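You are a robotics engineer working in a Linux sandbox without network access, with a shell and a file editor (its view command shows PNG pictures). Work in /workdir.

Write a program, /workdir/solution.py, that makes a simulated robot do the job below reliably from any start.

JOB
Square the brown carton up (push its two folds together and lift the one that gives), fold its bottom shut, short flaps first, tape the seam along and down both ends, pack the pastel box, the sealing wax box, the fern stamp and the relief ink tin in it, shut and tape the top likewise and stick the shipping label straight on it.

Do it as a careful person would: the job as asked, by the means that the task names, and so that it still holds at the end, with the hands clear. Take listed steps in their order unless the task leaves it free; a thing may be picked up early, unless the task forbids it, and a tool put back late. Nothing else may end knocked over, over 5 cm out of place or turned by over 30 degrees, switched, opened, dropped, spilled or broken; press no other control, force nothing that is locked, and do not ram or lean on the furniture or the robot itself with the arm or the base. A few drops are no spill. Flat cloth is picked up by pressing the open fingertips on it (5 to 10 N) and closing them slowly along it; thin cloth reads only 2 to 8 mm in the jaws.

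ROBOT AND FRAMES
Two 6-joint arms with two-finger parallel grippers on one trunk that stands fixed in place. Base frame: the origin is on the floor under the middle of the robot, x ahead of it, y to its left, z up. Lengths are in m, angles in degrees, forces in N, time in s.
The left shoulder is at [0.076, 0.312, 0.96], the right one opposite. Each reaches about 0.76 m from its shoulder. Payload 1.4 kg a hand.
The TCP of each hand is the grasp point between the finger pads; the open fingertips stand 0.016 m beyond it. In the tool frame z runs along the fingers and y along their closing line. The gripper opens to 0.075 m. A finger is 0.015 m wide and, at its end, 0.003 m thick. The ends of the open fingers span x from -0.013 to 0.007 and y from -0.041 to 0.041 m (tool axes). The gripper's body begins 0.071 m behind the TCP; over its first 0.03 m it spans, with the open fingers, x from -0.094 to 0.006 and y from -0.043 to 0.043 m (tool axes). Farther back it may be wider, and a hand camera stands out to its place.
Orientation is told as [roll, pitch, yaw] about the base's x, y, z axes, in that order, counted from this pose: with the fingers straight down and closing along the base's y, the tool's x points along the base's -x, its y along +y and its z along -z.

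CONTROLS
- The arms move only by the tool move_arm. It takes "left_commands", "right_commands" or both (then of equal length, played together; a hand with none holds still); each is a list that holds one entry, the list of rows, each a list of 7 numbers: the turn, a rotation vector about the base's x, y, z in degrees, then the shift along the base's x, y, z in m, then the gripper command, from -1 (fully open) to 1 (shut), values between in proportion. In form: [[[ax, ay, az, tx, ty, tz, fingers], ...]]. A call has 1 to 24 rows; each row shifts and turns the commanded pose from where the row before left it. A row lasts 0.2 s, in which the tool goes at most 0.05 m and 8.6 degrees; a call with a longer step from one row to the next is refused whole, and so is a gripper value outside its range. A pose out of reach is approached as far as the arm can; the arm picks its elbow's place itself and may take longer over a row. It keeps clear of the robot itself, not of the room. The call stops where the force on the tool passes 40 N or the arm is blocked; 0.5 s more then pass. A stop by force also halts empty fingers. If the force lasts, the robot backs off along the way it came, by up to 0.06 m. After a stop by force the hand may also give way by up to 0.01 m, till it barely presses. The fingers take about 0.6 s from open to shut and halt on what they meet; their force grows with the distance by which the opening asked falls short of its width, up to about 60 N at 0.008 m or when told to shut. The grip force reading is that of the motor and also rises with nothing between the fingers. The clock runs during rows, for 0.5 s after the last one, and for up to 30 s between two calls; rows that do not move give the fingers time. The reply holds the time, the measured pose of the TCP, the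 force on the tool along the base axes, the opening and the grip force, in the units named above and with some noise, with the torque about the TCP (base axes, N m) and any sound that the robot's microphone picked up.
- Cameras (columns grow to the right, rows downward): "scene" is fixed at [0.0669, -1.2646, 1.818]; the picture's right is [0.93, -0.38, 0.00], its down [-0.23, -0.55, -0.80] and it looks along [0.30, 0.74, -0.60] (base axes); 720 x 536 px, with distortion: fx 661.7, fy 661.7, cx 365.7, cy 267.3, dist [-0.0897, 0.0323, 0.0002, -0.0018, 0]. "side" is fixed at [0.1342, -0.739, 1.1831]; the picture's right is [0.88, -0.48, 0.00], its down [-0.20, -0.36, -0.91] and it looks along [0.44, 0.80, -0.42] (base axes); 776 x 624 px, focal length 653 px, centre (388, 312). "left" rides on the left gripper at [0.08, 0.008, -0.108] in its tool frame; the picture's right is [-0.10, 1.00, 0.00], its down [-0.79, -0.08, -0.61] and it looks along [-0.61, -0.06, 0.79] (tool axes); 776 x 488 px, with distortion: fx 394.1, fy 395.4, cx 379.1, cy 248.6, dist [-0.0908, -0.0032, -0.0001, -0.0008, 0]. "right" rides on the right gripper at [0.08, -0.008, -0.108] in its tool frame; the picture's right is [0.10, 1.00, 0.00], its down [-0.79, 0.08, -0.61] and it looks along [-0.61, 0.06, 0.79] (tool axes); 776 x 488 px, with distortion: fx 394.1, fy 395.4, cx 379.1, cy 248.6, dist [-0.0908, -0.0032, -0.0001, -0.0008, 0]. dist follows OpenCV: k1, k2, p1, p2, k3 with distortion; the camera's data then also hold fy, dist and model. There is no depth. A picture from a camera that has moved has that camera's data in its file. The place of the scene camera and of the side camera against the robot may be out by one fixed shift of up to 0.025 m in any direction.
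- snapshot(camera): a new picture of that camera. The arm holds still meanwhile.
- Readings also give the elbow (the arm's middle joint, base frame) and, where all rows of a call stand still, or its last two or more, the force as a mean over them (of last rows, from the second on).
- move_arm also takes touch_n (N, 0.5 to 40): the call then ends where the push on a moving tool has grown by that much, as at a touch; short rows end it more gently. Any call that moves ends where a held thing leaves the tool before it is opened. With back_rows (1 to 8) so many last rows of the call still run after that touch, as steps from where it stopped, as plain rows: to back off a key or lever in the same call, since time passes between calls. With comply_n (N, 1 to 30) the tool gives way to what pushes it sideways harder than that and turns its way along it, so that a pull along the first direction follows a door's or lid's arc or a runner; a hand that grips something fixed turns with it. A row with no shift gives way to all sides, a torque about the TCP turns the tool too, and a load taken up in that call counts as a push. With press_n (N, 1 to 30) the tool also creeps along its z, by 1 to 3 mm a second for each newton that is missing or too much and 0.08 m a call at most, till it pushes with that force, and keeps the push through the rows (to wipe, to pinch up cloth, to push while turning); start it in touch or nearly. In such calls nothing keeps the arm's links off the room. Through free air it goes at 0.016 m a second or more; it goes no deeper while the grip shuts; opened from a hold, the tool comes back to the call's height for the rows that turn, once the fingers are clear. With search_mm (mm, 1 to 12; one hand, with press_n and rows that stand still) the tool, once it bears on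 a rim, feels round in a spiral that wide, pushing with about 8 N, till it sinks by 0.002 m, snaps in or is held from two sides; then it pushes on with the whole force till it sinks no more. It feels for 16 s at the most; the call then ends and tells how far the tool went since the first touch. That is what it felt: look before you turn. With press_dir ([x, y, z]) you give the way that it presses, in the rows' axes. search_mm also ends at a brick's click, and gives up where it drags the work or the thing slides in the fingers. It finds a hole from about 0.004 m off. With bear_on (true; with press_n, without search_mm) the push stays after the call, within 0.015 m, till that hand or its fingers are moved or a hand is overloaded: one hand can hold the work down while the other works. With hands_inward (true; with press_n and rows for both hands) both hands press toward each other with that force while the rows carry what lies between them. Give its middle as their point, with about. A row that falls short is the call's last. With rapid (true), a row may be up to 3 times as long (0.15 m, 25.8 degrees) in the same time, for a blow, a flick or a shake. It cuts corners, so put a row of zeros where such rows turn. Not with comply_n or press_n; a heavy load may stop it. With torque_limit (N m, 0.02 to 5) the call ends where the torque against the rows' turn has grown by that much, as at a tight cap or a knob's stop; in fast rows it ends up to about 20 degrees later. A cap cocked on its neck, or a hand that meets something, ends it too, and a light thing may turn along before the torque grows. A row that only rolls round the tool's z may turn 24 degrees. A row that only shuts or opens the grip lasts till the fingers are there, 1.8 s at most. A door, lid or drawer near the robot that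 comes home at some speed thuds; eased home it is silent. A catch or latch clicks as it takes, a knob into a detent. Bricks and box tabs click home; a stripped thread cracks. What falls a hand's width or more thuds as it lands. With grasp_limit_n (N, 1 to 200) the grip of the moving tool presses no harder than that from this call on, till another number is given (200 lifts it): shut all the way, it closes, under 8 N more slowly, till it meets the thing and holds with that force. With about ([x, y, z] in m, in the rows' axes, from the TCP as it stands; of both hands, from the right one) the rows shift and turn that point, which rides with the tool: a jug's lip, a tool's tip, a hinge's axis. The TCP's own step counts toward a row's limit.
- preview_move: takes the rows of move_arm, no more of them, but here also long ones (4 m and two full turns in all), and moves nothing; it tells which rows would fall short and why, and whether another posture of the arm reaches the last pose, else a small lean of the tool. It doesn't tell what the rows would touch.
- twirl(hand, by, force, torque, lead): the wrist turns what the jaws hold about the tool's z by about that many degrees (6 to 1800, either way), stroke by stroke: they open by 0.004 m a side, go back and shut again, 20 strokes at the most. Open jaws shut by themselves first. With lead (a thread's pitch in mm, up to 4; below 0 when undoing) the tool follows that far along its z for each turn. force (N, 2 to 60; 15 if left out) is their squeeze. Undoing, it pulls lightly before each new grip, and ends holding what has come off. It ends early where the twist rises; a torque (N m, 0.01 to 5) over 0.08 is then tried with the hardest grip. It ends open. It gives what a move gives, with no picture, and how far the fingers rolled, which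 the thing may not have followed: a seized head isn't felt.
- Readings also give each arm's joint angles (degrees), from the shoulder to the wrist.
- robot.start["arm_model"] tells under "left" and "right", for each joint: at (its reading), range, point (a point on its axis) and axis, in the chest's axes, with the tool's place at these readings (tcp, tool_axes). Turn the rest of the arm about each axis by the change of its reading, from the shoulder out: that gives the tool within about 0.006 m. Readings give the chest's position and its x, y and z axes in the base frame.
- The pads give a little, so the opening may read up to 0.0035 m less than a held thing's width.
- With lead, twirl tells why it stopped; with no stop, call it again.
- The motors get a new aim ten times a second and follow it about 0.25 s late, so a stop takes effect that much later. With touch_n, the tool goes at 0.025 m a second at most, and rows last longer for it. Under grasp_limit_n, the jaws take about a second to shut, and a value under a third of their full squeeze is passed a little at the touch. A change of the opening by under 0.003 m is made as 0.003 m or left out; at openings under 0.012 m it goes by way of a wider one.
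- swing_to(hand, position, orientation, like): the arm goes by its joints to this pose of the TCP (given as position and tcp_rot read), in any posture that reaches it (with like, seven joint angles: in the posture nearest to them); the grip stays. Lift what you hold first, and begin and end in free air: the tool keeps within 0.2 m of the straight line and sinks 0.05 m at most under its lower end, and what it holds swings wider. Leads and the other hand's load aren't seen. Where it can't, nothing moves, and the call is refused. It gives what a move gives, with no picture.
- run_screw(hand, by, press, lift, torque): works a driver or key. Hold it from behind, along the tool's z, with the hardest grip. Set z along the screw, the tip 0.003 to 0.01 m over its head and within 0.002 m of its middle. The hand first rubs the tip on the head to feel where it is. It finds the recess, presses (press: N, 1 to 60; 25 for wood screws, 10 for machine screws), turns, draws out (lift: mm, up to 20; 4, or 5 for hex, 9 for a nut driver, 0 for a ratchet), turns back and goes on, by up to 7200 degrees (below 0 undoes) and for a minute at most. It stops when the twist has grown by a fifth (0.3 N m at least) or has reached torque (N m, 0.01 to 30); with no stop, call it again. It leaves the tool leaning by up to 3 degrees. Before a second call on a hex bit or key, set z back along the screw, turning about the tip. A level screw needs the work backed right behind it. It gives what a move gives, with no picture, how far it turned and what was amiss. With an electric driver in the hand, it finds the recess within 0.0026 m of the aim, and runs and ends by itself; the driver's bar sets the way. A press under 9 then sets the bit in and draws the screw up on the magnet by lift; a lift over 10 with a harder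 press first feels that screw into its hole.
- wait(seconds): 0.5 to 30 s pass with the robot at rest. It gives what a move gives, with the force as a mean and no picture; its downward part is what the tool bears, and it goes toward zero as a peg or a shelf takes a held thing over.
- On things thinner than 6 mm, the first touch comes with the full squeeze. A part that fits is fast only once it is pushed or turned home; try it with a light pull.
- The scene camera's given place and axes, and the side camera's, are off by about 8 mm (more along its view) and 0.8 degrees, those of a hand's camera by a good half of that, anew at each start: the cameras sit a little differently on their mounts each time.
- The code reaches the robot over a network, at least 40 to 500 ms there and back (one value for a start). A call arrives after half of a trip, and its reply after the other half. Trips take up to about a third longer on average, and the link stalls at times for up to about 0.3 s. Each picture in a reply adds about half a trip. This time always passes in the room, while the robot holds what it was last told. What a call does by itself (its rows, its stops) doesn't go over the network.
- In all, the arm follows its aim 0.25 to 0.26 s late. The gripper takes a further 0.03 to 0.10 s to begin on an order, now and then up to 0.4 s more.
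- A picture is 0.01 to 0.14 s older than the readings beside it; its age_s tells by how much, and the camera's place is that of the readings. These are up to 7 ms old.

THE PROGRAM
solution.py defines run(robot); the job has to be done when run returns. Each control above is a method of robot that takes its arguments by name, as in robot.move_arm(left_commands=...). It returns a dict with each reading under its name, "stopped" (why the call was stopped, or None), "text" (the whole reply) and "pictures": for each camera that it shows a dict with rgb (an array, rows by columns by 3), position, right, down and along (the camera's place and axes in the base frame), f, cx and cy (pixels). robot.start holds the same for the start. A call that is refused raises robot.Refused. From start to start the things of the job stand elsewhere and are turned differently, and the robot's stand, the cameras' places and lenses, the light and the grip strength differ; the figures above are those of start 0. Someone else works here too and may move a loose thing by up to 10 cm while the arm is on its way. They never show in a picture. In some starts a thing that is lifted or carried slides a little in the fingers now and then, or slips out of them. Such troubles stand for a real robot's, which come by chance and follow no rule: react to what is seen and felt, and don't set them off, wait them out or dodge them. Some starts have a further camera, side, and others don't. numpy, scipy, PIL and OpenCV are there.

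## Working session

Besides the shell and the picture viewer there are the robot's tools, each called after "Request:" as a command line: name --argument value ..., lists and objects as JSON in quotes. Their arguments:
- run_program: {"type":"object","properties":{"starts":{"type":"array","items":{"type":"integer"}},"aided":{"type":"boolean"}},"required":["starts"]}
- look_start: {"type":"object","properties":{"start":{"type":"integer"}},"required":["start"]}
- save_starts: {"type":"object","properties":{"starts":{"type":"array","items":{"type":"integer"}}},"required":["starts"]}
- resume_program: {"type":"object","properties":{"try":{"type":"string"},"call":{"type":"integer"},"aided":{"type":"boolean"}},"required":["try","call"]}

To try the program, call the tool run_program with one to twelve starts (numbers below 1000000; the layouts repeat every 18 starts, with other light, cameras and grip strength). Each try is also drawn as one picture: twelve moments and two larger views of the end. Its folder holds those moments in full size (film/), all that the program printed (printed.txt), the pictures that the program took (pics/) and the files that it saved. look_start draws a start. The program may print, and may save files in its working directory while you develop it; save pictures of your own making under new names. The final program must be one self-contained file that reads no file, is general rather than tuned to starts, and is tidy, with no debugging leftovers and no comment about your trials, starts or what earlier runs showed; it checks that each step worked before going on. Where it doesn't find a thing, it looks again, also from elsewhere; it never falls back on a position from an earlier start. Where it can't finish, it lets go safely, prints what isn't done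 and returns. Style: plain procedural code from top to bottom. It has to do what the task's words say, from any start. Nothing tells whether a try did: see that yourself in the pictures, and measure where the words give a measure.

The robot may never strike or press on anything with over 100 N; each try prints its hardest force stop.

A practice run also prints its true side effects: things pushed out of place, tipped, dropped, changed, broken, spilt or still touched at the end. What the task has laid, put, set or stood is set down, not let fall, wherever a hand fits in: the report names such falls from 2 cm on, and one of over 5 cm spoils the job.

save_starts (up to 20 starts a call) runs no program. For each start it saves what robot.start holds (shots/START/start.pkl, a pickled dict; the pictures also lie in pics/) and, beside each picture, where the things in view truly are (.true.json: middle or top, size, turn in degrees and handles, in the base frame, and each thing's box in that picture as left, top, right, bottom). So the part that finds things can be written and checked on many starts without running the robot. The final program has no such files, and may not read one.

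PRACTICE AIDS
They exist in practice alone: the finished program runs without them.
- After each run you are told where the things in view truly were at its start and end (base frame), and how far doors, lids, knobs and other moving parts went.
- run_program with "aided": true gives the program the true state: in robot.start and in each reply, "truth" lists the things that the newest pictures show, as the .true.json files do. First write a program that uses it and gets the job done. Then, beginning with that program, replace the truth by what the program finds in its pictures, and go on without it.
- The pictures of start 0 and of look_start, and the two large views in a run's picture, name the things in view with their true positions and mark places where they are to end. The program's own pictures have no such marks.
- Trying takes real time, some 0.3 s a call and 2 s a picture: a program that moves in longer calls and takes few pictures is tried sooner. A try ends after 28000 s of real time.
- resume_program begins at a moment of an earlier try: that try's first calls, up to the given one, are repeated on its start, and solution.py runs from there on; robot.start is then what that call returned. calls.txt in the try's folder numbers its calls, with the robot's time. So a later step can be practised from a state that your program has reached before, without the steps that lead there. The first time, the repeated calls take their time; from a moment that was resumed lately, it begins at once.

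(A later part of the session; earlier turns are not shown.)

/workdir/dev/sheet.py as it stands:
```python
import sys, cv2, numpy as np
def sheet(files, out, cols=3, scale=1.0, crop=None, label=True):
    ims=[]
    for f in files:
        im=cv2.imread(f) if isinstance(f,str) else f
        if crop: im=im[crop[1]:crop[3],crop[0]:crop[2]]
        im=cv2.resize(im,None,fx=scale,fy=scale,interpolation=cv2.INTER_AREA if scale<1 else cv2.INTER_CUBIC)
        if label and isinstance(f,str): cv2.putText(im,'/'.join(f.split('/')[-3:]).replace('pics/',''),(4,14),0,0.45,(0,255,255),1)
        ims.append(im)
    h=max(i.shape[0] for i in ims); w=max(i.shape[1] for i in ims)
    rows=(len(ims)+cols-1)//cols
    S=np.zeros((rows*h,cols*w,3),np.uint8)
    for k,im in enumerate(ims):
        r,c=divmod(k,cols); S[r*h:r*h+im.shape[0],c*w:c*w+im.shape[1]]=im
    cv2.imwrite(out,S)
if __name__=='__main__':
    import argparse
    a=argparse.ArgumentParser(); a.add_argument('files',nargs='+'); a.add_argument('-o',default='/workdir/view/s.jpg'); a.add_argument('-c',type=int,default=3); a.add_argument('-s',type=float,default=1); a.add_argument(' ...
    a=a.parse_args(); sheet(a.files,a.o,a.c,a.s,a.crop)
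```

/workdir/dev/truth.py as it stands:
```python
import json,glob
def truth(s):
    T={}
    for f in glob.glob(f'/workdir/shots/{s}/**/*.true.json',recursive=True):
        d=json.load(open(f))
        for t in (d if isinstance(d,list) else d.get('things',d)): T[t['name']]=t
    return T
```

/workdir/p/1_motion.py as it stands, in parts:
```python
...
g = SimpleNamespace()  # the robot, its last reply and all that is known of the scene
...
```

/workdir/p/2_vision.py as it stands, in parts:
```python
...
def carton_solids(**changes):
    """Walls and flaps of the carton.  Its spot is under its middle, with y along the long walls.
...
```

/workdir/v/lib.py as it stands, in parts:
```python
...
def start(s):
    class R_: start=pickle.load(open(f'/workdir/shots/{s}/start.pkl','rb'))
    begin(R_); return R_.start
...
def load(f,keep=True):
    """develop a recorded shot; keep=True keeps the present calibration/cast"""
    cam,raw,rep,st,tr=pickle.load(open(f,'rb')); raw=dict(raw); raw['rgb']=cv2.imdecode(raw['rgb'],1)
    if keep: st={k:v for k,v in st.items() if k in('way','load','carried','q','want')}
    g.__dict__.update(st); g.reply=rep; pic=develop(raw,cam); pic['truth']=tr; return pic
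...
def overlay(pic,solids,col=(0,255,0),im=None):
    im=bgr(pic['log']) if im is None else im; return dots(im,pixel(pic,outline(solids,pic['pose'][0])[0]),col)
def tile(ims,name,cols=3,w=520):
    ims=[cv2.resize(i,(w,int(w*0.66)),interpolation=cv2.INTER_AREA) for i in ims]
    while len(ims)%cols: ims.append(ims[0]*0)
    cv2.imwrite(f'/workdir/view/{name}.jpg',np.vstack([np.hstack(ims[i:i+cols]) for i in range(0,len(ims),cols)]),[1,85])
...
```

```bash
cd /workdir; sed -n 870,1090p runs/083_start65/log.txt | grep -v "^      est\|^    [a-z~^]\|^  File\|^     *[~^]" | cut -c1-200
```

```text
   shot 148 right
   shot 149 scene
   fit [130  72 120] [ 75  39 114] 0.71
   fit [144  53 122] [ 76  35 110] 0.69
   fit [126  72 126] [ 56  38 112] 0.64
   fit [103  75 130] [ 52  46 102] 0.65
   fit [127  61 120] [ 68  33 109] 0.68
   fit [ 96  64 126] [ 28  32 101] 0.56
   fit [130  72 120] [ 75  39 114] 0.71
   fit [144  53 122] [ 76  35 110] 0.69
   fit [126  72 126] [ 56  38 111] 0.63
   fit [103  75 130] [ 53  46 102] 0.65
   fit [127  61 120] [ 67  33 109] 0.68
   fit [ 96  64 126] [ 28  32 101] 0.56
   LOCATED 438,-194,40 sq93 fl52,56,90,90 moved5 err -2,2,-0.2 th87
   spot tape the carton [ 0.44  -0.2   40.056] 0.4574167624492751
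== 22 tape_seam  t=1234.7 real=2835
t1262.8 R 392,-619,816 e-3,-2,0/1 F1,0,-1 m9 w60.5 
t1263.6 R 395,-617,816 e0,-1,0/0 F0,0,-1 m9 w60.5 
   shot 150 right
   gun fit [48] [48] [ 0.626  0.059 -0.437]
t1266.1 R 389,-615,741 e-1,0,0/1 F1,0,-2 m9 w60.5 
t1268.1 R 390,-615,741 e0,-1,0/1 F1,0,-2 m9 w21.8 
   shot 151 right
   roll shift 4.200000000000078 0.48136854
t1270.0 R 393,-615,812 e6,1,6/3 F1,0,-2 m10 w21.8 
t1274.6 L 400,-146,915 e1,2,3/1 F-1,1,2 m2 
   shot 152 left
   shot 153 right
   shot 154 scene
   fit [127   0   0] [87  0  0] 0.69
   fit [126   0   0] [87  0  0] 0.69
   LOCATED 432,-182,40 sq93 fl48,56,90,90 moved13 err -8,14,0.1 th87
t1279.2 L 400,-148,910 e0,0,-2/0 F-1,1,4 m2 
t1281.2 L 393,-132,867 e-1,5,-6/1 F-1,1,1 m9  | c439,-196,772 psi40 th87 bt53 ft53
t1282.4 L 392,-132,859 e-1,6,-7/1 F0,0,-3 m10 w56.4  | c442,-195,772 psi39 th87 bt63 ft63
t1283.6 L 392,-131,843 e-1,7,-13/1 F-1,1,-4 m11 w44.2  | c442,-195,772 psi39 th87 bt82 ft82
t1284.8 L 392,-130,836 e-2,7,-8/1 F0,0,-8 m12 w43.9  | c442,-195,772 psi39 th87 
t1286.0 L 392,-130,835 e-2,7,-8/1 F0,0,-11 m12 w43.9 
t1295.0 R 614,-386,943 e-3,1,8/2 F1,1,-1 m18 w21.8 
t1296.0 R 617,-390,920 e-2,0,8/1 F1,0,0 m17 w21.8 
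      roller -2,-132,8 true 81,-120,23
   shot 155 right
   roll shift 13.600000000000021 0.37154675
FAIL Traceback (most recent call last):
<run_path>.Trouble: the gun has slid in the fingers

RETRY shut_and_tape the gun has slid in the fingers
t1297.2 L 393,-131,837 e1,-1,2/1 F-1,1,1 m13 w44.2 
t1298.4 L 395,-131,839 e3,-1,4/1 F-1,1,0 m13 w55.9  | c442,-195,772 psi39 th87 ft87
t1302.3 L 411,-110,886 e1,2,-3/1 F-2,2,5 m8 w56.2  | c444,-190,772 psi37 th87 bt53 ft53
t1303.4 R 617,-391,922 e0,0,2/0 F0,0,0 m16 w21.8 
t1307.4 R 614,-448,937 e-3,0,0/1 F-1,0,-1 m4 w21.8 
t1309.5 R 607,-445,1065 e0,-4,-5/1 F2,1,2 m4 w21.8 
t1316.6 R 385,-616,807 e-1,0,1/0 F1,0,0 m10 w21.8 
t1317.9 R 402,-624,784 e15,-8,23/6 F1,0,-4 m10 w21.8 
t1319.3 R 410,-624,769 e23,-8,30/8 F1,0,-5 m10 w21.8 
t1320.5 R 406,-625,761 e19,-9,20/7 F-1,0,-8 m10 w21.8 
t1322.1 R 390,-624,751 e3,-9,10/2 F1,1,-3 m10 w59.8 
t1323.5 R 384,-618,813 e-3,-2,-3/1 F0,0,-1 m10 w59.8 
t1327.8 L 289,302,987 e-1,2,-3/1 F0,0,1 m15  | c444,-190,772 psi37 th87 bt53
t1331.5 R 138,-516,990 e-1,0,0/1 F0,0,1 m16 
t1333.9 L 301,51,1049 e0,0,-1/0 F0,0,0 m21  | c444,-190,772 psi37 th87 bt53 ft53
   shot 156 left
   shot 157 right
   shot 158 scene
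   fit [128   0 177] [ 88   0 114] 0.66
   fit [195   0 144] [172   0  99] 0.8
   fit [171   0 165] [126   0  65] 0.57
   fit [175   0 162] [116   0 114] 0.68
   fit [206   0 151] [165   0  71] 0.66
   fit [205   0 142] [167   0  91] 0.74
   LOCATED 443,-187,37 sq93 fl55,55,90,90 moved14 err -1,3,-0.3 th87
   spot tape the carton [ 0.44 -0.2  40.  ] 0.5096813408828711
== 23 slide_to  t=1333.9 real=3113
   leans [np.float64(5.0), np.float64(40.0)]
t1351.6 L 336,-130,849 e-1,2,-1/0 F0,0,0 m30 
t1356.3 R 450,-314,844 e-1,1,1/0 F0,0,0 m21 
   shot 159 left
   shot 160 right
   shot 161 scene
   fit [86 55 95] [81 49 90] 0.93
   LOCATED 442,-189,37 sq93 fl56,55,90,90 moved2 err -2,1,-0.1 th87
t1359.4 L 342,-141,835 e0,1,0/0 F0,0,0 m29 R 444,-310,830 e-1,-1,3/0 F0,1,-1 m25  | c444,-191,772 psi37 th87 bt54 ft53
t1360.2 R 446,-308,829 e1,2,1/0 F0,0,0 m25 
t1361.6 L 352,-153,840 e3,-1,5/1 F1,-1,0 m29 R 438,-301,825 e0,-1,-2/1 F-1,2,-1 m28  | c443,-189,772 psi37 th87 bt53 ft53
t1363.0 L 353,-153,840 e4,-1,5/1 F3,-4,-1 m29 R 438,-300,825 e0,0,-2/1 F-4,4,0 m28  | c444,-189,772 psi37 th87 bt53 ft53
t1363.8 L 353,-155,840 e5,2,5/1 F3,-5,-2 m28 R 436,-303,825 e-3,0,-2/1 F-3,3,2 m25  | c444,-192,772 psi36 th87 bt53 ft53
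t1364.6 L 353,-159,840 e6,3,5/1 F3,-5,-1 m26 R 437,-307,825 e-3,0,-2/1 F-3,3,2 m23  | c444,-195,772 psi37 th87 bt53 ft53
t1365.4 L 352,-164,840 e7,3,5/1 F3,-5,-1 m25 R 438,-311,825 e-3,0,-2/1 F-3,3,1 m21  | c444,-199,772 psi38 th87 bt53 ft53
t1366.5 L 353,-164,840 e7,3,9/1 F4,-7,-4 m25 R 439,-311,825 e-3,0,2/1 F-3,4,0 m21  | c444,-199,772 psi37 th87 bt53 ft53
t1368.0 L 349,-164,840 e3,3,5/1 F0,-1,0 m25 R 440,-314,826 e-2,-3,-2/0 F0,0,0 m21  | c444,-199,772 psi38 th87 bt53 ft53
t1369.2 L 330,-142,885 e3,3,0/1 F-1,0,1 m25 
t1370.4 R 459,-334,876 e-2,-1,-2/1 F0,0,0 m4 
t1372.3 L 373,-82,1036 e2,3,-3/0 F0,-1,0 m17 
   shot 162 left
   shot 163 right
   shot 164 scene
   fit [152  65 113] [106  56 110] 0.82
   fit [152  65 113] [106  56 110] 0.82
   LOCATED 442,-198,37 sq93 fl54,55,90,90 moved6 err -2,0,-0.1 th87
== 24 tape_seam  t=1372.3 real=3183
t1387.2 R 387,-614,811 e-4,0,-5/1 F1,0,-1 m9 w59.8 
t1388.0 R 390,-615,812 e-1,-1,-4/0 F0,0,0 m9 w59.8 
t1388.8 R 389,-612,815 e-2,3,-1/1 F0,0,0 m9 w59.8 
t1389.6 R 391,-614,819 e0,0,3/0 F1,0,-1 m9 w59.8 
   shot 165 right
   gun fit [42] [33] [-0.043  0.326 -0.08 ]
t1392.1 R 406,-623,742 e-2,-1,1/0 F1,0,-2 m6 w59.8 
t1392.8 R 407,-622,741 e0,-1,0/0 F1,0,-2 m6 w59.8 
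t1394.9 R 408,-622,740 e1,0,-1/0 F1,0,-2 m6 w21.8 
   shot 166 right
   roll shift 13.80000000000002 0.41323662
t1396.7 R 394,-627,807 e0,-1,1/0 F0,0,0 m9 w21.8 
t1401.1 L 405,-148,910 e-1,3,-3/0 F-2,2,5 m-1 
   shot 167 left
   shot 168 right
   shot 169 scene
   fit [124   0   0] [91  0  0] 0.73
   fit [124   0   0] [90  0  0] 0.73
   LOCATED 437,-184,38 sq93 fl52,57,90,90 moved15 err -7,15,0.3 th87
FAIL Traceback (most recent call last):
<run_path>.Trouble: the carton has moved

RETRY shut_and_tape the carton has moved
t1406.2 L 405,-146,905 e0,2,-5/0 F-1,1,4 m1 
t1407.2 L 405,-146,905 e0,2,-5/0 F-1,1,4 m1 
t1409.0 L 407,-107,955 e2,3,-1/0 F-1,1,3 m5 
t1410.0 R 394,-629,809 e-1,-1,1/0 F0,0,0 m8 w21.8 
t1412.0 R 392,-663,858 e-2,-2,1/0 F2,0,-1 m11 w21.8 
t1413.2 R 393,-627,802 e-1,0,-4/1 F1,0,-1 m9 w21.8 
t1414.4 R 393,-627,761 e-1,-1,0/0 F2,0,-1 m9 w21.8 
t1415.8 R 393,-628,740 e-1,-2,1/0 F2,0,-1 m9 w21.8 
t1417.0 R 392,-629,741 e-3,-3,0/1 F1,1,-1 m9 w21.8 
t1418.6 R 391,-627,740 e-3,-1,-1/1 F1,0,-1 m9 w59.8 
t1420.0 R 393,-627,813 e-1,-1,-3/1 F0,0,1 m9 w59.8 
t1423.3 L 289,301,991 e-1,1,1/1 F0,0,1 m15  | c444,-199,772 psi38 th87 bt53
t1427.0 R 138,-517,990 e-1,-1,0/1 F0,0,0 m16 
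t1429.5 L 305,51,1052 e-1,1,-2/0 F0,0,0 m20  | c444,-199,772 psi38 th87 bt53 ft53
   shot 170 left
   shot 171 right
   shot 172 scene
   fit [169   0 140] [152   0  95] 0.8
   LOCATED 443,-195,38 sq93 fl54,56,90,90 moved13 err -1,3,0.2 th87
   spot tape the carton [ 0.44 -0.22 37.75] 2.2282099516432865
== 25 slide_to  t=1429.5 real=3295
   leans [np.float64(5.0), np.float64(40.0)]
t1438.1 L 336,-142,849 e-1,0,-1/0 F0,0,0 m28 
t1442.7 R 450,-324,840 e-3,0,-2/1 F0,0,0 m17 
   shot 173 left
   shot 174 right
   shot 175 scene
   fit [86 53 95] [81 49 91] 0.94
   LOCATED 443,-197,38 sq92 fl55,55,90,90 moved2 err -1,1,0.3 th87
t1445.7 L 342,-151,835 e0,0,-1/0 F0,0,0 m28 R 445,-319,827 e-2,-2,-1/0 F0,1,-1 m22  | c445,-200,772 psi38 th87 bt54 ft53
t1447.1 L 352,-162,839 e2,-2,4/1 F1,-1,0 m28 R 439,-310,826 e-1,-2,-2/1 F-1,3,-1 m25  | c444,-198,772 psi37 th87 bt53 ft53
t1448.5 L 353,-163,840 e3,-2,5/1 F3,-4,-1 m28 R 438,-309,826 e-2,-1,-2/1 F-3,5,-1 m25 
t1449.5 L 352,-168,840 e3,1,5/1 F2,-4,0 m27 R 436,-315,825 e-3,0,-2/1 F-3,3,2 m23  | c445,-203,772 psi36 th87 bt53 ft53
t1450.3 L 353,-175,840 e5,1,5/1 F2,-4,0 m27 R 435,-324,825 e-3,0,-2/1 F-3,4,1 m22  | c444,-212,772 psi36 th87 bt53 ft53
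t1451.2 L 352,-183,839 e5,1,4/1 F2,-4,0 m26 R 434,-331,826 e-3,0,-2/1 F-3,4,1 m20  | c444,-219,772 psi36 th87 bt53 ft53
t1452.2 L 352,-183,840 e5,1,8/1 F3,-6,-2 m26 R 434,-331,826 e-3,0,2/1 F-3,4,0 m21 
t1453.6 L 349,-182,839 e2,2,4/1 F-1,0,1 m26 R 436,-334,826 e-2,-3,-2/1 F0,0,1 m20 
t1454.8 L 332,-157,885 e3,3,-1/1 F-1,1,1 m26 
t1456.0 R 454,-354,876 e-2,0,-2/1 F0,-1,1 m4 
t1458.1 L 372,-101,1037 e1,4,-2/1 F-1,0,1 m15 
   shot 176 left
   shot 177 right
   shot 178 scene
   fit [141  65 113] [ 91  60 110] 0.82
   fit [141  65 113] [ 90  60 111] 0.82
   LOCATED 443,-218,35 sq93 fl53,55,90,90 moved6 err -2,1,-0.3 th87
== 26 tape_seam  t=1458.1 real=3350
t1472.6 R 407,-623,812 e-1,-1,-4/1 F0,0,-1 m6 w59.8 
t1473.5 R 406,-621,811 e-1,0,-5/0 F0,0,0 m6 w59.8 
t1474.3 R 408,-621,817 e1,1,1/1 F0,0,0 m6 w59.8 
   shot 179 right
   gun fit [49] [46] [ 0.272  0.176 -0.356]
t1476.8 R 398,-625,742 e-1,-1,1/1 F1,0,-3 m6 w59.8 
t1477.6 R 397,-622,737 e-2,2,-4/0 F0,0,0 m6 w59.8 
t1478.4 R 400,-625,742 e0,-1,1/1 F1,0,-1 m6 w59.8 
t1480.4 R 400,-625,743 e0,-1,2/0 F1,0,-1 m6 w21.8 
   shot 180 right
   roll shift 3.4000000000000834 0.48086882
t1482.1 R 396,-627,806 e0,-2,0/0 F1,0,0 m7 w21.8 
t1486.7 L 409,-168,914 e1,0,2/1 F-1,1,2 m0 
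   shot 181 left
   shot 182 right
   shot 183 scene
   fit [125   0   0] [88  0  0] 0.7
   fit [126   0   0] [87  0  0] 0.69
   LOCATED 437,-203,36 sq93 fl52,57,90,90 moved16 err -8,16,0.2 th87
FAIL Traceback (most recent call last):
<run_path>.Trouble: the carton has moved

RETRY shut_and_tape the carton has moved
t1491.6 L 409,-165,908 e0,2,-6/0 F-2,2,5 m1 
t1492.6 L 409,-165,908 e0,2,-6/0 F-2,2,4 m1 
```

```bash
cd /workdir; for d in runs/07[5-9]_start* runs/08*_start*; do [ -f $d/log.txt ] && awk -v d=$d '/LOCATED/{ if(w){print d, "before:", prev, " | after:", $5,$6,$7; w=0}; prev=$5" "$6" "$7} /^== .*tape_seam/{w=1}' $d/log.txt; done | cut -c1-120 | tail -32; cat v/show.py; cat v/lib.py | head -60; cat p/9_dev.py
```

```text
runs/080_start47 before: moved62 err -1,1,-0.4  | after: moved3 err -4,3,0.2
runs/080_start54 before: moved5 err -2,2,0.1  | after: moved4 err -3,3,-1.5
runs/080_start54 before: moved102 err -1,1,0.4  | after: moved2 err -3,2,0.1
runs/080_start54 before: moved76 err -2,1,0.2  | after: moved2 err -3,2,0.1
runs/081_start56 before: moved3 err -2,-2,-1.5  | after: moved3 err -3,-2,-0.0
runs/081_start56 before: moved8 err -2,-3,-1.4  | after: moved3 err -3,-3,0.1
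runs/081_start56 before: moved1 err -3,-2,-0.0  | after: moved2 err -3,-3,0.2
runs/081_start58 before: moved3 err -2,0,-0.6  | after: moved11 err -11,7,0.3
runs/081_start61 before: moved5 err 2,-2,-0.1  | after: moved2 err 3,0,-0.0
runs/081_start61 before: moved2 err 1,-3,0.2  | after: moved3 err 2,0,0.1
runs/081_start63 before: moved6 err 2,3,-0.1  | after: moved2 err 0,3,-0.9
runs/081_start63 before: moved4 err 2,3,-0.0  | after: moved2 err 2,1,0.1
runs/081_start63 before: moved2 err 1,1,-0.3  | after: moved2 err 1,-1,0.0
runs/081_start68 before: moved4 err 2,1,0.1  | after: moved1 err 1,0,0.5
runs/081_start68 before: moved1 err 1,0,-0.1  | after: moved1 err 1,-1,0.3
runs/081_start68 before: moved1 err 1,-1,0.5  | after: moved2 err 1,-2,0.3
runs/081_start68 before: moved1 err 2,-1,0.6  | after: moved1 err 1,-2,0.5
runs/081_start68 before: moved4 err 1,-1,0.5  | after: moved2 err 1,-2,-0.1
runs/081_start69 before: moved3 err 3,-4,-0.5  | after: moved1 err 3,-5,0.1
runs/083_start48 before: moved4 err -1,0,-0.5  | after: moved5 err 1,4,0.2
runs/083_start48 before: moved4 err 0,0,-1.6  | after: moved3 err -1,3,-1.2
runs/083_start57 before: moved6 err 3,2,0.6  | after: moved1 err 2,2,0.7
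runs/083_start65 before: moved5 err 0,3,-0.8  | after: moved3 err -3,4,0.1
runs/083_start65 before: moved5 err -2,2,-0.2  | after: moved13 err -8,14,0.1
runs/083_start65 before: moved6 err -2,0,-0.1  | after: moved15 err -7,15,0.3
runs/083_start65 before: moved6 err -2,1,-0.3  | after: moved16 err -8,16,0.2
runs/083_start65 before: moved7 err -2,1,-0.2  | after: moved16 err -7,15,0.3
runs/083_start72 before: moved5 err -4,3,-0.9  | after: moved3 err -4,0,-0.4
runs/083_start72 before: moved3 err -4,0,-0.4  | after: moved1 err -4,0,-0.2
runs/083_start72 before: moved1 err -4,0,-0.2  | after: moved1 err -4,0,-0.5
runs/083_start76 before: moved5 err 0,0,-0.8  | after: moved4 err -3,1,0.0
runs/083_start76 before: moved3 err 0,0,-0.8  | after: moved14 err -9,9,2.0
exec(open('/workdir/v/lib.py').read())
start(0)
ims=[]
for n in sys.argv[2:]:
    cam,raw,rep,st,tr=pickle.load(open(f'/workdir/runs/{sys.argv[1]}/shot{int(n):03d}.pkl','rb')); im=cv2.imdecode(raw['rgb'],1)[...,::-1].copy()
    if cam=='scene': im=im[150:450,150:600]
    ims.append(im)
tile(ims,'t2',min(3,len(ims)),640)
import sys,pickle,glob,json,time,os
sys.path.insert(0,'/workdir/dev')
from truth import truth
from sheet import sheet
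for f in sorted(glob.glob('/workdir/p/[1-8]*.py')): exec(compile(open(f).read(),f,'exec'))
np.set_printoptions(precision=3,suppress=True,linewidth=170)
def start(s):
    class R_: start=pickle.load(open(f'/workdir/shots/{s}/start.pkl','rb'))
    begin(R_); return R_.start
def bgr(L): return np.clip(np.exp(L)-10,0,255).astype(np.uint8)[...,::-1].copy()
def dots(im,uv,col,r=1):
    for p in np.reshape(uv,(-1,2)): cv2.circle(im,tuple(int(round(x*8)) for x in np.clip(p,-999,3000)),int(8*r),col,-1,cv2.LINE_AA,3)
    return im
def load(f,keep=True):
    """develop a recorded shot; keep=True keeps the present calibration/cast"""
    cam,raw,rep,st,tr=pickle.load(open(f,'rb')); raw=dict(raw); raw['rgb']=cv2.imdecode(raw['rgb'],1)
    if keep: st={k:v for k,v in st.items() if k in('way','load','carried','q','want')}
    g.__dict__.update(st); g.reply=rep; pic=develop(raw,cam); pic['truth']=tr; return pic
def shots(run): return sorted(glob.glob(f'/workdir/runs/{run}/shot*.pkl'))
def overlay(pic,solids,col=(0,255,0),im=None):
    im=bgr(pic['log']) if im is None else im; return dots(im,pixel(pic,outline(solids,pic['pose'][0])[0]),col)
def tile(ims,name,cols=3,w=520):
    ims=[cv2.resize(i,(w,int(w*0.66)),interpolation=cv2.INTER_AREA) for i in ims]
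    while len(ims)%cols: ims.append(ims[0]*0)
    cv2.imwrite(f'/workdir/view/{name}.jpg',np.vstack([np.hstack(ims[i:i+cols]) for i in range(0,len(ims),cols)]),[1,85])
def run_data(run):
    start(0); g.arm,g.scene_error,g.carton,g.cast,g.table=pickle.load(open(f'/workdir/runs/{run}/cal.pkl','rb')); pics=[load(f) for f in shots(run)]
    tr={}
    for p in pics[::-1]: tr.update(p['truth'])
    return pics,tr

# ================================================================ development harness
import pickle, os, copy, glob, time, traceback
np.set_printoptions(precision=3, suppress=True, linewidth=200)
D = SimpleNamespace(f=None, seen={}, step=0, skip=0, shots=0, quiet=False, first={})
def log(*a): print(*a, file=D.f, flush=True)
def ints(v): return ','.join(str(int(round(x))) for x in v)
def state(): return copy.deepcopy({k: v for k, v in g.__dict__.items() if k not in ('robot', 'reply')})
def T(name): return D.seen.get(name)
def note(r):
    for t in r.get('truth', []) or []: D.seen[t['name']] = t; D.first.setdefault(t['name'], t)
    extra = [l[:170] for l in r['text'].split('\n') if l and not l.startswith(('t:', 'left_', 'right_', 'chest', 'left joints allow', 'right joints allow', 'stops so far', 'picture', 'truth'))]
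    if extra and r.get('t', 0) > 0: log('   TEXT', extra)
class Proxy:
    def __init__(o, r): o.r = r; o.start = r.start; o.Refused = r.Refused
    def __getattr__(o, name):
        def call(**k):
            r = getattr(o.r, name)(**k); note(r)
            if name == 'snapshot':
                raw = dict(r['pictures'][k['camera']]); raw['rgb'] = cv2.imencode('.png', raw['rgb'])[1]
                pickle.dump((k['camera'], raw, {a: b for a, b in {**g.reply, **r}.items() if a not in ('pictures', 'text')}, state(), dict(D.seen)), open(f'shot{D.shots:03d}.pkl', 'wb')); log('   shot', D.shots, k['camera']); D.shots += 1
            if name == 'swing_to': log('   SWING', k['hand'])
            return r
        return call
def brief(h):
    p, R = measured(h); c, C, F = g.want[h]; w = opening(h)
    return f"{h[0].upper()} {ints(p*1000)} e{ints((p-c)*1000)}/{norm(rotvec(R@C.T)):.0f} F{ints(force(h))} m{slack(g.q[h]):.0f}" + (f' w{w*1000:.1f}' if 0 < w < 0.07 else '')
def true_carton():
    tr = [t for t in g.reply.get('truth', []) or [] if t['name'].startswith('brown carton') and 'centre' in t]
    w = [t['now'] if 'back' not in t['name'] else 180 - t['now'] for t in tr if t['name'].endswith('wall')]
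    if len(tr) < 3: return None
    th = D.th = np.mean(w) if w else getattr(D, 'th', 90); e = np.array([cosd(th), 0, sind(th)]); m = np.array([-sind(th), 0, cosd(th)]); L = []; M = []; fl = {}
    W = {'front': (0*X, -Z), 'right': (0.105*X+0.07*e, -m), 'back': (0.14*e, Z), 'left': (-0.105*X+0.07*e, m)}
    for t in tr:
        k = t['name'].split()[2:] or ['front', 'wall']; c, o = W[k[0]]; c = c + 0.00175*o
        if k[1] == 'wall':
            L.append(c); M.append(t['centre'])
            if 'axis' in t: L.append(c-0.1*Y); M.append(np.array(t['centre'])+0.1*np.array(t['axis']))
        else:
            s = Y if k[1] == 'top' else -Y; p = c+s*(0.0507 if k[0] in ('front', 'back') else 0.0467); fl[k[0][0]+k[1][0]] = t['now']
            L += [p, p+0.0356*(s*cosd(t['now'])-o*sind(t['now']))]; M += [t['pivot'], t['centre']]
    L = np.array(L); M = np.array(M); R = Rotation.align_vectors(M-M.mean(0), L-L.mean(0))[0].as_matrix()
    return M.mean(0)-R@L.mean(0)+R@(0.07*e), R, th, fl
def truth_line():
    t = true_carton()
    if t is None: return ''
    c, R, th, fl = t; up = max(abs(R[2, 1]), abs(R[2, 2]))
    return f" | c{ints(c*1000)} psi{wrap(azimuth(R[:,0])+90):.0f} th{th:.0f} " + (f'tilt{np.degrees(np.arccos(min(1,up))):.0f} ' if up < 0.9985 else '') + ' '.join(f'{k}{a:.0f}' for k, a in sorted(fl.items()) if min(abs(a), abs(a-90)) > 2.5)
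_go = go
def go(left=None, right=None, **k):
    try: _go(left, right, **k)
    finally:
        hands = [h for h, t in (('left', left), ('right', right)) if t is not None or h in (k.get('jaws') or {})]
        line = truth_line(); log(f"t{g.reply['t']:.1f}", *map(brief, hands), line if line != getattr(D, 'line', '') else ''); D.line = line
_route = route
def route(*a):
    r = _route(*a)
    if r[0] > 0.004: log(f'   lack {a[0]} {r[0]*1000:.0f}')
    return r
_begin = begin
def begin(robot):
    D.f = open('log.txt', 'w'); D.no = int(os.getcwd().split('start')[-1].split('_')[0]); D.t0 = time.time(); note(robot.start); _begin(Proxy(robot))
    if robot.start['t'] > 0:
        for f in sorted(glob.glob(f'/workdir/runs/*_start{D.no}/mark*.pkl'), reverse=True):
            t, pos, step, st, seen, first = pickle.load(open(f, 'rb'))
            if abs(t-robot.start['t']) < 0.35 and all(np.abs(np.array(pos[h])-robot.start[h+'_position']).max() < 0.002 for h in SIDE):
                g.__dict__.update(st); D.skip = step; D.seen = {**seen, **D.seen}; D.first = first; log('resumed', f); break
        else: log('NO MATCH'); raise SystemExit
def steps(*names):
    for name in names:
        def wrapped(*a, _f=globals()[name], _n=name, **k):
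            if D.quiet: return _f(*a, **k)
            D.step += 1
            if D.step < D.skip: return
            if D.step > getattr(D, 'last', 999) or time.time() > float(open('/workdir/deadline').read()): log('== DEADLINE'); raise SystemExit
            pickle.dump((g.reply['t'], {h: g.reply[h+'_position'] for h in SIDE}, D.step, state(), D.seen, D.first), open(f'mark{D.step:02d}.pkl', 'wb'))
            log(f"== {D.step} {_n} {' '.join(x for x in a if isinstance(x, str))} t={g.reply['t']:.1f} real={time.time()-D.t0:.0f}"); D.quiet = True
            try: return _f(*a, **k)
            except Exception: log('FAIL', traceback.format_exc(limit=-4)); raise
            finally: D.quiet = False
        wrapped.__name__ = name; globals()[name] = wrapped
def true_roller():
    t = [t for t in g.reply.get('truth', []) or [] if t['name'] == 'red tape gun']; c = true_carton()
    if not t or 'handles' not in t[0] or c is None: return ''
    psi = wrap(azimuth(c[1][:, 0])+90-g.carton['spot'][2], 180)+g.carton['spot'][2]; M = about(Z, psi); H = np.array(t[0]['handles'][0]); d = unit(np.array(t[0]['centre'])-H); n = unit(np.cross(d, np.cross(-M[:, 0], d)))
    gx = about(-n, 10.5)@d; return 'true ' + ints(1000*(H+0.235*gx-0.032*np.cross(n, gx)-c[0])@M)
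_locate = locate_carton
def locate_carton(*a, **k):
    r = _locate(*a, **k); t = true_carton(); c = g.carton; line = f"   LOCATED {ints(c['spot']*[1000,1000,1])} sq{c['square']:.0f} fl{ints(c['flaps'])} moved{r*1000:.0f}"
    if t is not None: line += f" err {ints((c['spot'][:2]-t[0][:2])*1000)},{wrap(c['spot'][2]-azimuth(t[1][:,0])-90,180):.1f} th{t[2]:.0f}"
    log(line); return r
_survey = survey
def survey():
    _survey(); log('table', g.table, 'board', within(g.table, origin(g.board))[0], 'gun', g.gun, 'feeder', g.feeder, 'offsets', *[a['offset'].round(1) for a in g.arm.values()])
    log('errors', *[f"{n.split()[0]} {ints((s[:2]-T(n)['centre'][:2])*1000)}" for n, s in {**g.goods, 'shipping label': g.feeder}.items() if T(n)])
_choose = choose_spot
def choose_spot(what, wish, *a):
    return np.array(wish, float) if not D.quiet and D.step+1 < D.skip else _choose(what, wish, *a)
STEPS = 'survey clear_goods ready_gun square_up lay_for_standing stand_up turn_to fold_short_flaps fold_long_flaps slide_to tape_seam topple pack stick_label press_label return_gun'.split()
```

```bash
cd /workdir; sed -n 330,478p p/1_motion.py; grep -n "def carton_points" -A16 p/2_vision.py; grep -n "^def fit(" -A75 p/2_vision.py
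```

```text
    give = np.degrees(lever(hand, q, point) @ push / STIFFNESS)
    turn, shift = norm((sag + give) @ forward(hand, q)[3]), norm(np.radians(sag + give) @ lever(hand, q, ZERO))
    give /= max(1, turn / MOST_TURN, shift / MOST_SHIFT)
    q = q + sag + give + g.trim[hand][0] + friction * (FRICTION + g.trim[hand][1]) * g.way[hand]
    return forward(hand, np.clip(q, LOW + [1, 1, -6, 1, 1, 1], HIGH - 1))[:2]


def send(commands, **options):
    """Plays lists of commanded poses, one list a hand."""
    rows = {hand: [] for hand in commands}
    for poses in zip(*commands.values()):
        steps = [np.r_[rotvec(R @ g.command[hand][1].T), p - g.command[hand][0]]
                 for hand, (p, R) in zip(commands, poses)]
        parts = 1 + int(max(max(norm(step[:3]) / 8.4, norm(step[3:]) / 0.048) for step in steps))
        for hand, step, pose in zip(commands, steps, poses):
            rows[hand] += [[*map(float, step / parts), float(1 - g.jaws[hand] / 0.0375)]] * parts
            g.command[hand] = pose
    for i in range(0, len(rows[hand]), 24):
        g.reply = g.robot.move_arm(**{hand + "_commands": [rows[hand][i:i + 24]] for hand in rows}, **options)
        text = g.reply["text"]
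        g.heard += re.findall(r"\b(?:rip|snap)\b", text)
        g.astray |= {hand for hand in rows if hand + " hand out of reach" in text}
        misses = re.findall(r"short by ([\d.]+) m and ([\d.]+) degrees", text)
        if g.reply["stopped"] or any(float(shift) > 0.012 or float(turn) > 5 for shift, turn in misses):
            g.astray |= set(rows)
            for hand in SIDE if g.reply["stopped"] else rows:
                g.command[hand], g.want[hand], g.q[hand] = read_pose(hand), (*measured(hand), ZERO), joints(hand)
            raise Trouble("an arm fell short of its way: " + str(g.reply["stopped"] or "out of reach"))


def go(left=None, right=None, step=0.04, turn=7.0, rows=1, by_joints=False, jaws=None, **options):
    """Moves one hand or both through a pose or a list of poses, with the jaws at the given openings."""
    paths = {hand: path if isinstance(path, list) else [path]
             for hand, path in (("left", left), ("right", right)) if path is not None}
    for hand in jaws or {}:
        paths.setdefault(hand, [g.want[hand]] * max(map(len, paths.values()), default=1))
    if min(ease(hand, pose) for hand in paths for pose in paths[hand]) < -6:
        raise Trouble("a pose is out of reach")
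    g.jaws.update(jaws or {})
    commands = {hand: [] for hand in paths}
    for goals in zip(*paths.values()):
        legs = [(hand, g.want[hand], (*goal, ZERO)[:3]) for hand, goal in zip(paths, goals)]
        count = max(max(norm(rotvec(b[1] @ a[1].T)) / turn, norm(b[0] - a[0]) / step) for _, a, b in legs)
        count = max(rows, int(np.ceil(count - 1e-6)))
        for hand, a, b in legs:
            spin, qa, qb = rotvec(b[1] @ a[1].T), joints_for(hand, *a), joints_for(hand, *b)
            for s in np.arange(1, count + 1) / count:
                straight = a[0] + s * (b[0] - a[0]), rot(s * spin) @ a[1]
                pose = pose_of(hand, qa + s * (qb - qa)) if by_joints else straight
                commands[hand].append(aim(hand, *pose, a[2] + s * (b[2] - a[2])))
            g.want[hand] = b
    hanging = [hand for hand in paths if not g.want[hand][2].any()
               and norm(commands[hand][-1][0] - forward(hand, g.q[hand])[0]) > MOST_SAG]
    for hand in paths if hanging else ():
        commands[hand].append(aim(hand, *g.want[hand], hand not in hanging))
    send(commands, **options)


def settle(*hands, within=0.002):
    """Trims the joints' aim and their friction, in equal shares, till hands in free air are where they should be."""
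    for _ in range(3):
        off = [hand for hand in hands if norm(measured(hand)[0] - g.want[hand][0]) > within]
        if not off:
            return
        for hand in off:
            error = g.q[hand] - joints(hand)
            large = np.abs(error) > 0.1
            g.trim[hand] = g.trim[hand] + large * error / 2 * [np.ones(6), g.way[hand]]
            g.way[hand] = np.where(large, np.sign(error), g.way[hand])
        go(**{hand: g.want[hand] for hand in off})


def rejoin(hand):
    """After a row has fallen short, the commanded pose is unknown: in free air this makes it known again."""
    g.command[hand] = p, R = read_pose(hand)
    angles = Rotation.from_matrix(R @ DOWN).as_euler("xyz", degrees=True)
    try:
        g.reply = g.robot.swing_to(hand=hand, position=p.tolist(), orientation=angles.tolist(),
                                   like=list(g.reply[hand + "_joint angles"]))
        g.astray.remove(hand)
    except g.robot.Refused:
        g.command[hand] = forward(hand, joints(hand) + 0.7 * FRICTION * g.way[hand])[:2]
    g.trim[hand] = np.zeros((2, 6))
    go(**{hand: g.want[hand]})


def back_off(hand, length=0.06, solids=None, other=None):
    """Draws a hand out of the work along the freest straight way."""
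    p, R = g.want[hand][:2]
    ways = length * unit(options(*[(-1, -0.5, 0, 0.5, 1)] * 2, (0.15, 0.6, 1.5)).T)
    poses = p + ways[:, None] * np.linspace(0.25, 1, 4)[:, None], R
    other = balls(OTHER[hand], other or measured(OTHER[hand]))
    gaps = np.array([clearance(hand, poses, [solid], other) for solid in solids or everything()])
    score = np.minimum(gaps, 0.03).sum((0, 2)) + 2 * np.minimum(gaps.min(0), 0.01).sum(1)
    reach = ease(hand, poses).min(1)
    score += 0.02 * np.minimum(reach, 2) - 10 * (reach < -5) + 0.1 * ways @ (Z - R[:, 2] + SIDE[hand] * Y)
    go(**{hand: (p + ways[score.argmax()], R)}, step=0.02)


def route(hand, goal, solids, other):
    """The safest way by the joints to a pose: (gap that it lacks, poses on the way)."""
    ends = joints_for(hand, *g.want[hand]), joints_for(hand, *goal)
    times = np.r_[np.linspace(0, 1, 7), np.linspace(1, 2, 24), np.linspace(2, 3, 7)]
    for count in (1, 4, len(LIFTS)):
        lifts = np.array(list(itertools.product(LIFTS[:count], repeat=2)))
        corners = np.repeat([np.repeat(ends, 2, 0)], len(lifts), 0)
        corners[:, 1:3, 1:4] = np.maximum(corners[:, 1:3, 1:4] - lifts, LOW[1:4] + 3)
        p, R = pose_of(hand, np.maximum(0, 1 - np.abs(times[:, None] - np.arange(4))) @ corners)
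        gap = clearance(hand, (p, R), solids, other)
        need = np.minimum(gap[0, 0] + 0.15 * norm(p - p[0, 0]), gap[0, -1] + 0.15 * norm(p - p[0, -1])) - 0.004
        lack = np.maximum(np.minimum(need, 0.035) - gap, 0).max(1)
        best = np.argmin(lack + 1e-5 * lifts.sum((1, 2)))
        if lack[best] < 0.001:
            break
    return lack[best], [pose_of(hand, q) for q in corners[best, 1:3]] + [goal]


def travel(jaws=None, **goals):
    """Takes hands to poses through free air, over all that stands on the table, one after the other."""
    solids = everything()
    plans = []
    for order in itertools.permutations(goals):
        poses, ways = dict(g.want), []
        for hand in order:
            ways.append((hand, *route(hand, goals[hand], solids, balls(OTHER[hand], poses[OTHER[hand]]))))
            poses[hand] = goals[hand]
        plans.append(ways)
    for hand, _, path in min(plans, key=lambda ways: max(way[1] for way in ways)):
        if norm(path[0][0] - g.want[hand][0]) > 0.002:
            go(**{hand: path[:1]}, by_joints=True)
        go(**{hand: path[1:]}, by_joints=True, jaws={hand: (jaws or g.jaws).get(hand, g.jaws[hand])})
        if hand in g.astray:
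            rejoin(hand)


def begin(robot):
    g.robot, g.reply = robot, robot.start
    g.arm = {hand: {"offset": np.zeros(6), "give": np.array([0.1, 0.15, 0.15]), "shift": ZERO,
                    "mount": np.zeros(6)} for hand in SIDE}
    g.load, g.carried = dict.fromkeys(SIDE, EMPTY), dict.fromkeys(SIDE, np.zeros((0, 4)))
    g.command = {hand: read_pose(hand) for hand in SIDE}
    g.want = {hand: (*measured(hand), ZERO) for hand in SIDE}
    g.q, g.jaws = {hand: joints(hand) for hand in SIDE}, dict.fromkeys(SIDE, 0.075)
    g.way, g.trim = dict.fromkeys(SIDE, np.zeros(6)), dict.fromkeys(SIDE, np.zeros((2, 6)))
    g.scene_error, g.cast = np.zeros(6), {}
    g.table = g.board = g.carton = g.gun = g.grip = g.held = g.feeder = g.label = None
    g.goods, g.states, g.astray, g.heard = {}, [{}], set(), []
    g.taped = g.labelled = False

50:def carton_points(**changes):
51-    """Points all over the carton."""
52-    steps = options(np.linspace(-1, 1, 6), (-1, 0, 1), [0]).T
53-    return np.vstack([middle + steps * half @ R.T for middle, R, half in carton_solids(**changes)])
54-
55-
56-TABLE_TOP = [block(ZERO, (0.5, 0, -0.5), (1, 1.5, 0.5))]
57-
58-
59-def surroundings(but=()):
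60-    """All that stands on the table besides the carton, as solids."""
61-    solids = [block(ZERO, (0.5, 0, 0.04), (1, 1.5, 0.04))]
62-    if g.feeder is not None:
63-        solids = [block(g.feeder, (0.045, 0, 0.037), (0.06, 0.058, 0.037)),
64-                  block(g.feeder, (-0.03, 0, 0.056), (0.015, 0.03, 0.021))] * ("feeder" not in but)
65-    if g.board is not None:
66-        tilt = about(Z, g.board[2]) @ about(Y, 30)
279:def fit(pictures, insides, solids, model, count, reaches):
280-    """Fits the outline of the solids that model(x) gives to the pictures, beginning with the given solids.
281-
282-    x has count numbers, each in units of its usual spread.  Returns x and, for each picture, how many
283-    points of the outline were in sight and how many of them lie on an edge.
284-    """
285-    x = np.zeros(count)
286-    for reach in reaches:
287-        matches = []
288-        for picture, inside in zip(pictures, insides):
289-            P, N, numbers = outline(solids, picture["pose"][0])
290-            found, in_sight, uv, n = edges(picture, inside, P, N, reach)
291-            middles, frames, _ = map(np.array, zip(*solids))
292-            local = apply(np.swapaxes(frames[numbers], 1, 2), P - middles[numbers])
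293-            matches.append((numbers[found], local[found], uv[found], n[found], (found | in_sight).sum()))
294-
295-        def misses(x):
296-            middles, frames, _ = map(np.array, zip(*model(x)))
297-            return [((pixel(picture, middles[k] + apply(frames[k], local)) - uv) * n).sum(1)
298-                    for picture, (k, local, uv, n, _) in zip(pictures, matches)]
299-
300-        def cost(x):
301-            miss = np.concatenate(misses(x)) * 4 / reach
302-            return np.r_[0.4 * np.sign(miss) * np.sqrt(np.log1p(miss ** 2)), x]
303-
304-        x = least_squares(cost, x, max_nfev=12, ftol=1e-3).x
305-        solids = model(x)
306-    millimetres = [0.001 * picture["f"] / norm(solids[0][0] - picture["pose"][0]) for picture in pictures]
307-    on_edge = [(np.abs(miss) < 1.4 + size).sum() for miss, size in zip(misses(x), millimetres)]
308-    return x, np.array([match[-1] for match in matches]), np.array(on_edge)
309-
310-
311-def viewpoints(hand, points, near, far):
312-    """Safe poses from which a hand's camera looks at points: poses, joints and the share of points in sight."""
313-    heading, lean, roll, away = np.random.default_rng(0).uniform((-150, 0, -115, near), (150, 58, 115, far),
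314-                                                                 (3000, 4)).T
315-    sight = leaning(heading, lean, roll)
316-    eye, R = points.mean(0) - away[:, None] * sight[..., 2], sight @ about(Y, 23.5)
317-    p = eye - R @ [0.08, 0, -0.108]
318-    q = joints_for(hand, p, R)
319-    good = np.flatnonzero(slack(q) > 9)
320-    other = balls(OTHER[hand], g.want[OTHER[hand]])
321-    good = good[clearance(hand, (p[good], R[good]), everything(), other) > 0.04]
322-    up, aside, depth = np.moveaxis((points - eye[good, None]) @ R[good] @ about(Y, -37.5), -1, 0)
323-    up, aside = up / depth, np.abs(aside / depth)
324-    shown = (up < 0.6) & ((up > 0.1) & (aside < 0.9) | (up > -0.35) & (aside < 0.19))
325-    return p[good], R[good], q[good], shown.mean(1)
326-
327-
328-def look(hand, points, count=1, near=0.3, far=0.52):
329-    """Pictures of points: one from the best posture near by, the others from postures as unlike as can be."""
330-    p, R, q, share = viewpoints(hand, points, near, far)
331-    count = min(count, len(q) // 4)
332-    if not count:
333-        return []
334-    good = np.flatnonzero(share >= min(0.6, np.sort(share)[-4 * count]))
335-    steep = -(R @ [-0.4, 0, 0.92])[:, 2]
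336-    chosen = [np.argmax(share + 0.6 * steep - 0.002 * norm(q - g.q[hand]))]
337-    while len(chosen) < count:
338-        unlike = norm((q[good, None] - q[chosen]) * [1, 1, 1, 1, 1.2, 0.5]).min(1)
339-        chosen.append(good[(unlike * share[good]).argmax()])
340-    pictures = []
341-    while chosen:
342-        i = chosen.pop(np.abs(q[chosen] - g.q[hand]).max(1).argmin())
343-        travel(**{hand: (p[i], R[i])})
344-        pictures.append(shoot(hand))
345-    return pictures
346-
347-
348-def park(*hands):
349-    """Draws hands back toward their shoulders, out of the scene camera's way."""
350-    sight = g.eye + np.linspace(0.3, 1, 30)[:, None] * ([0.44, -0.08, 0.8] - g.eye)
351-    goals = {}
352-    for hand in hands:
353-        heading = SIDE[hand] * np.arange(0, 71, 10.0)
354-        p, R = shoulder(hand) + apply(about(Z, heading), [0.23, 0, 0.03]), leaning(heading, 10)
```

```bash
cd /workdir; cat > /tmp/a.py <<'E'
exec(open('/workdir/v/lib.py').read())
start(0); D=SimpleNamespace(); log=print
ims=[]
for n in (159,160,161,162,163,164):
    pic=load(f'/workdir/runs/083_start57/shot{n:03d}.pkl',False)
    c={**g.carton,'spot':np.array([0.4665,-0.1425,45.2]),'square':90}
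    im=overlay(pic,carton_solids(**{**c,'flaps':np.array([53,53,90,90.])}))
    im=overlay(pic,carton_solids(**{**c,'flaps':np.array([50,24,90,90.])}),(0,0,255),im)
    if n in(161,164): im=im[150:450,150:600]
    ims.append(im)
tile(ims,'t2',3,660)
E
python3 /tmp/a.py
```

```text
(no output)
```

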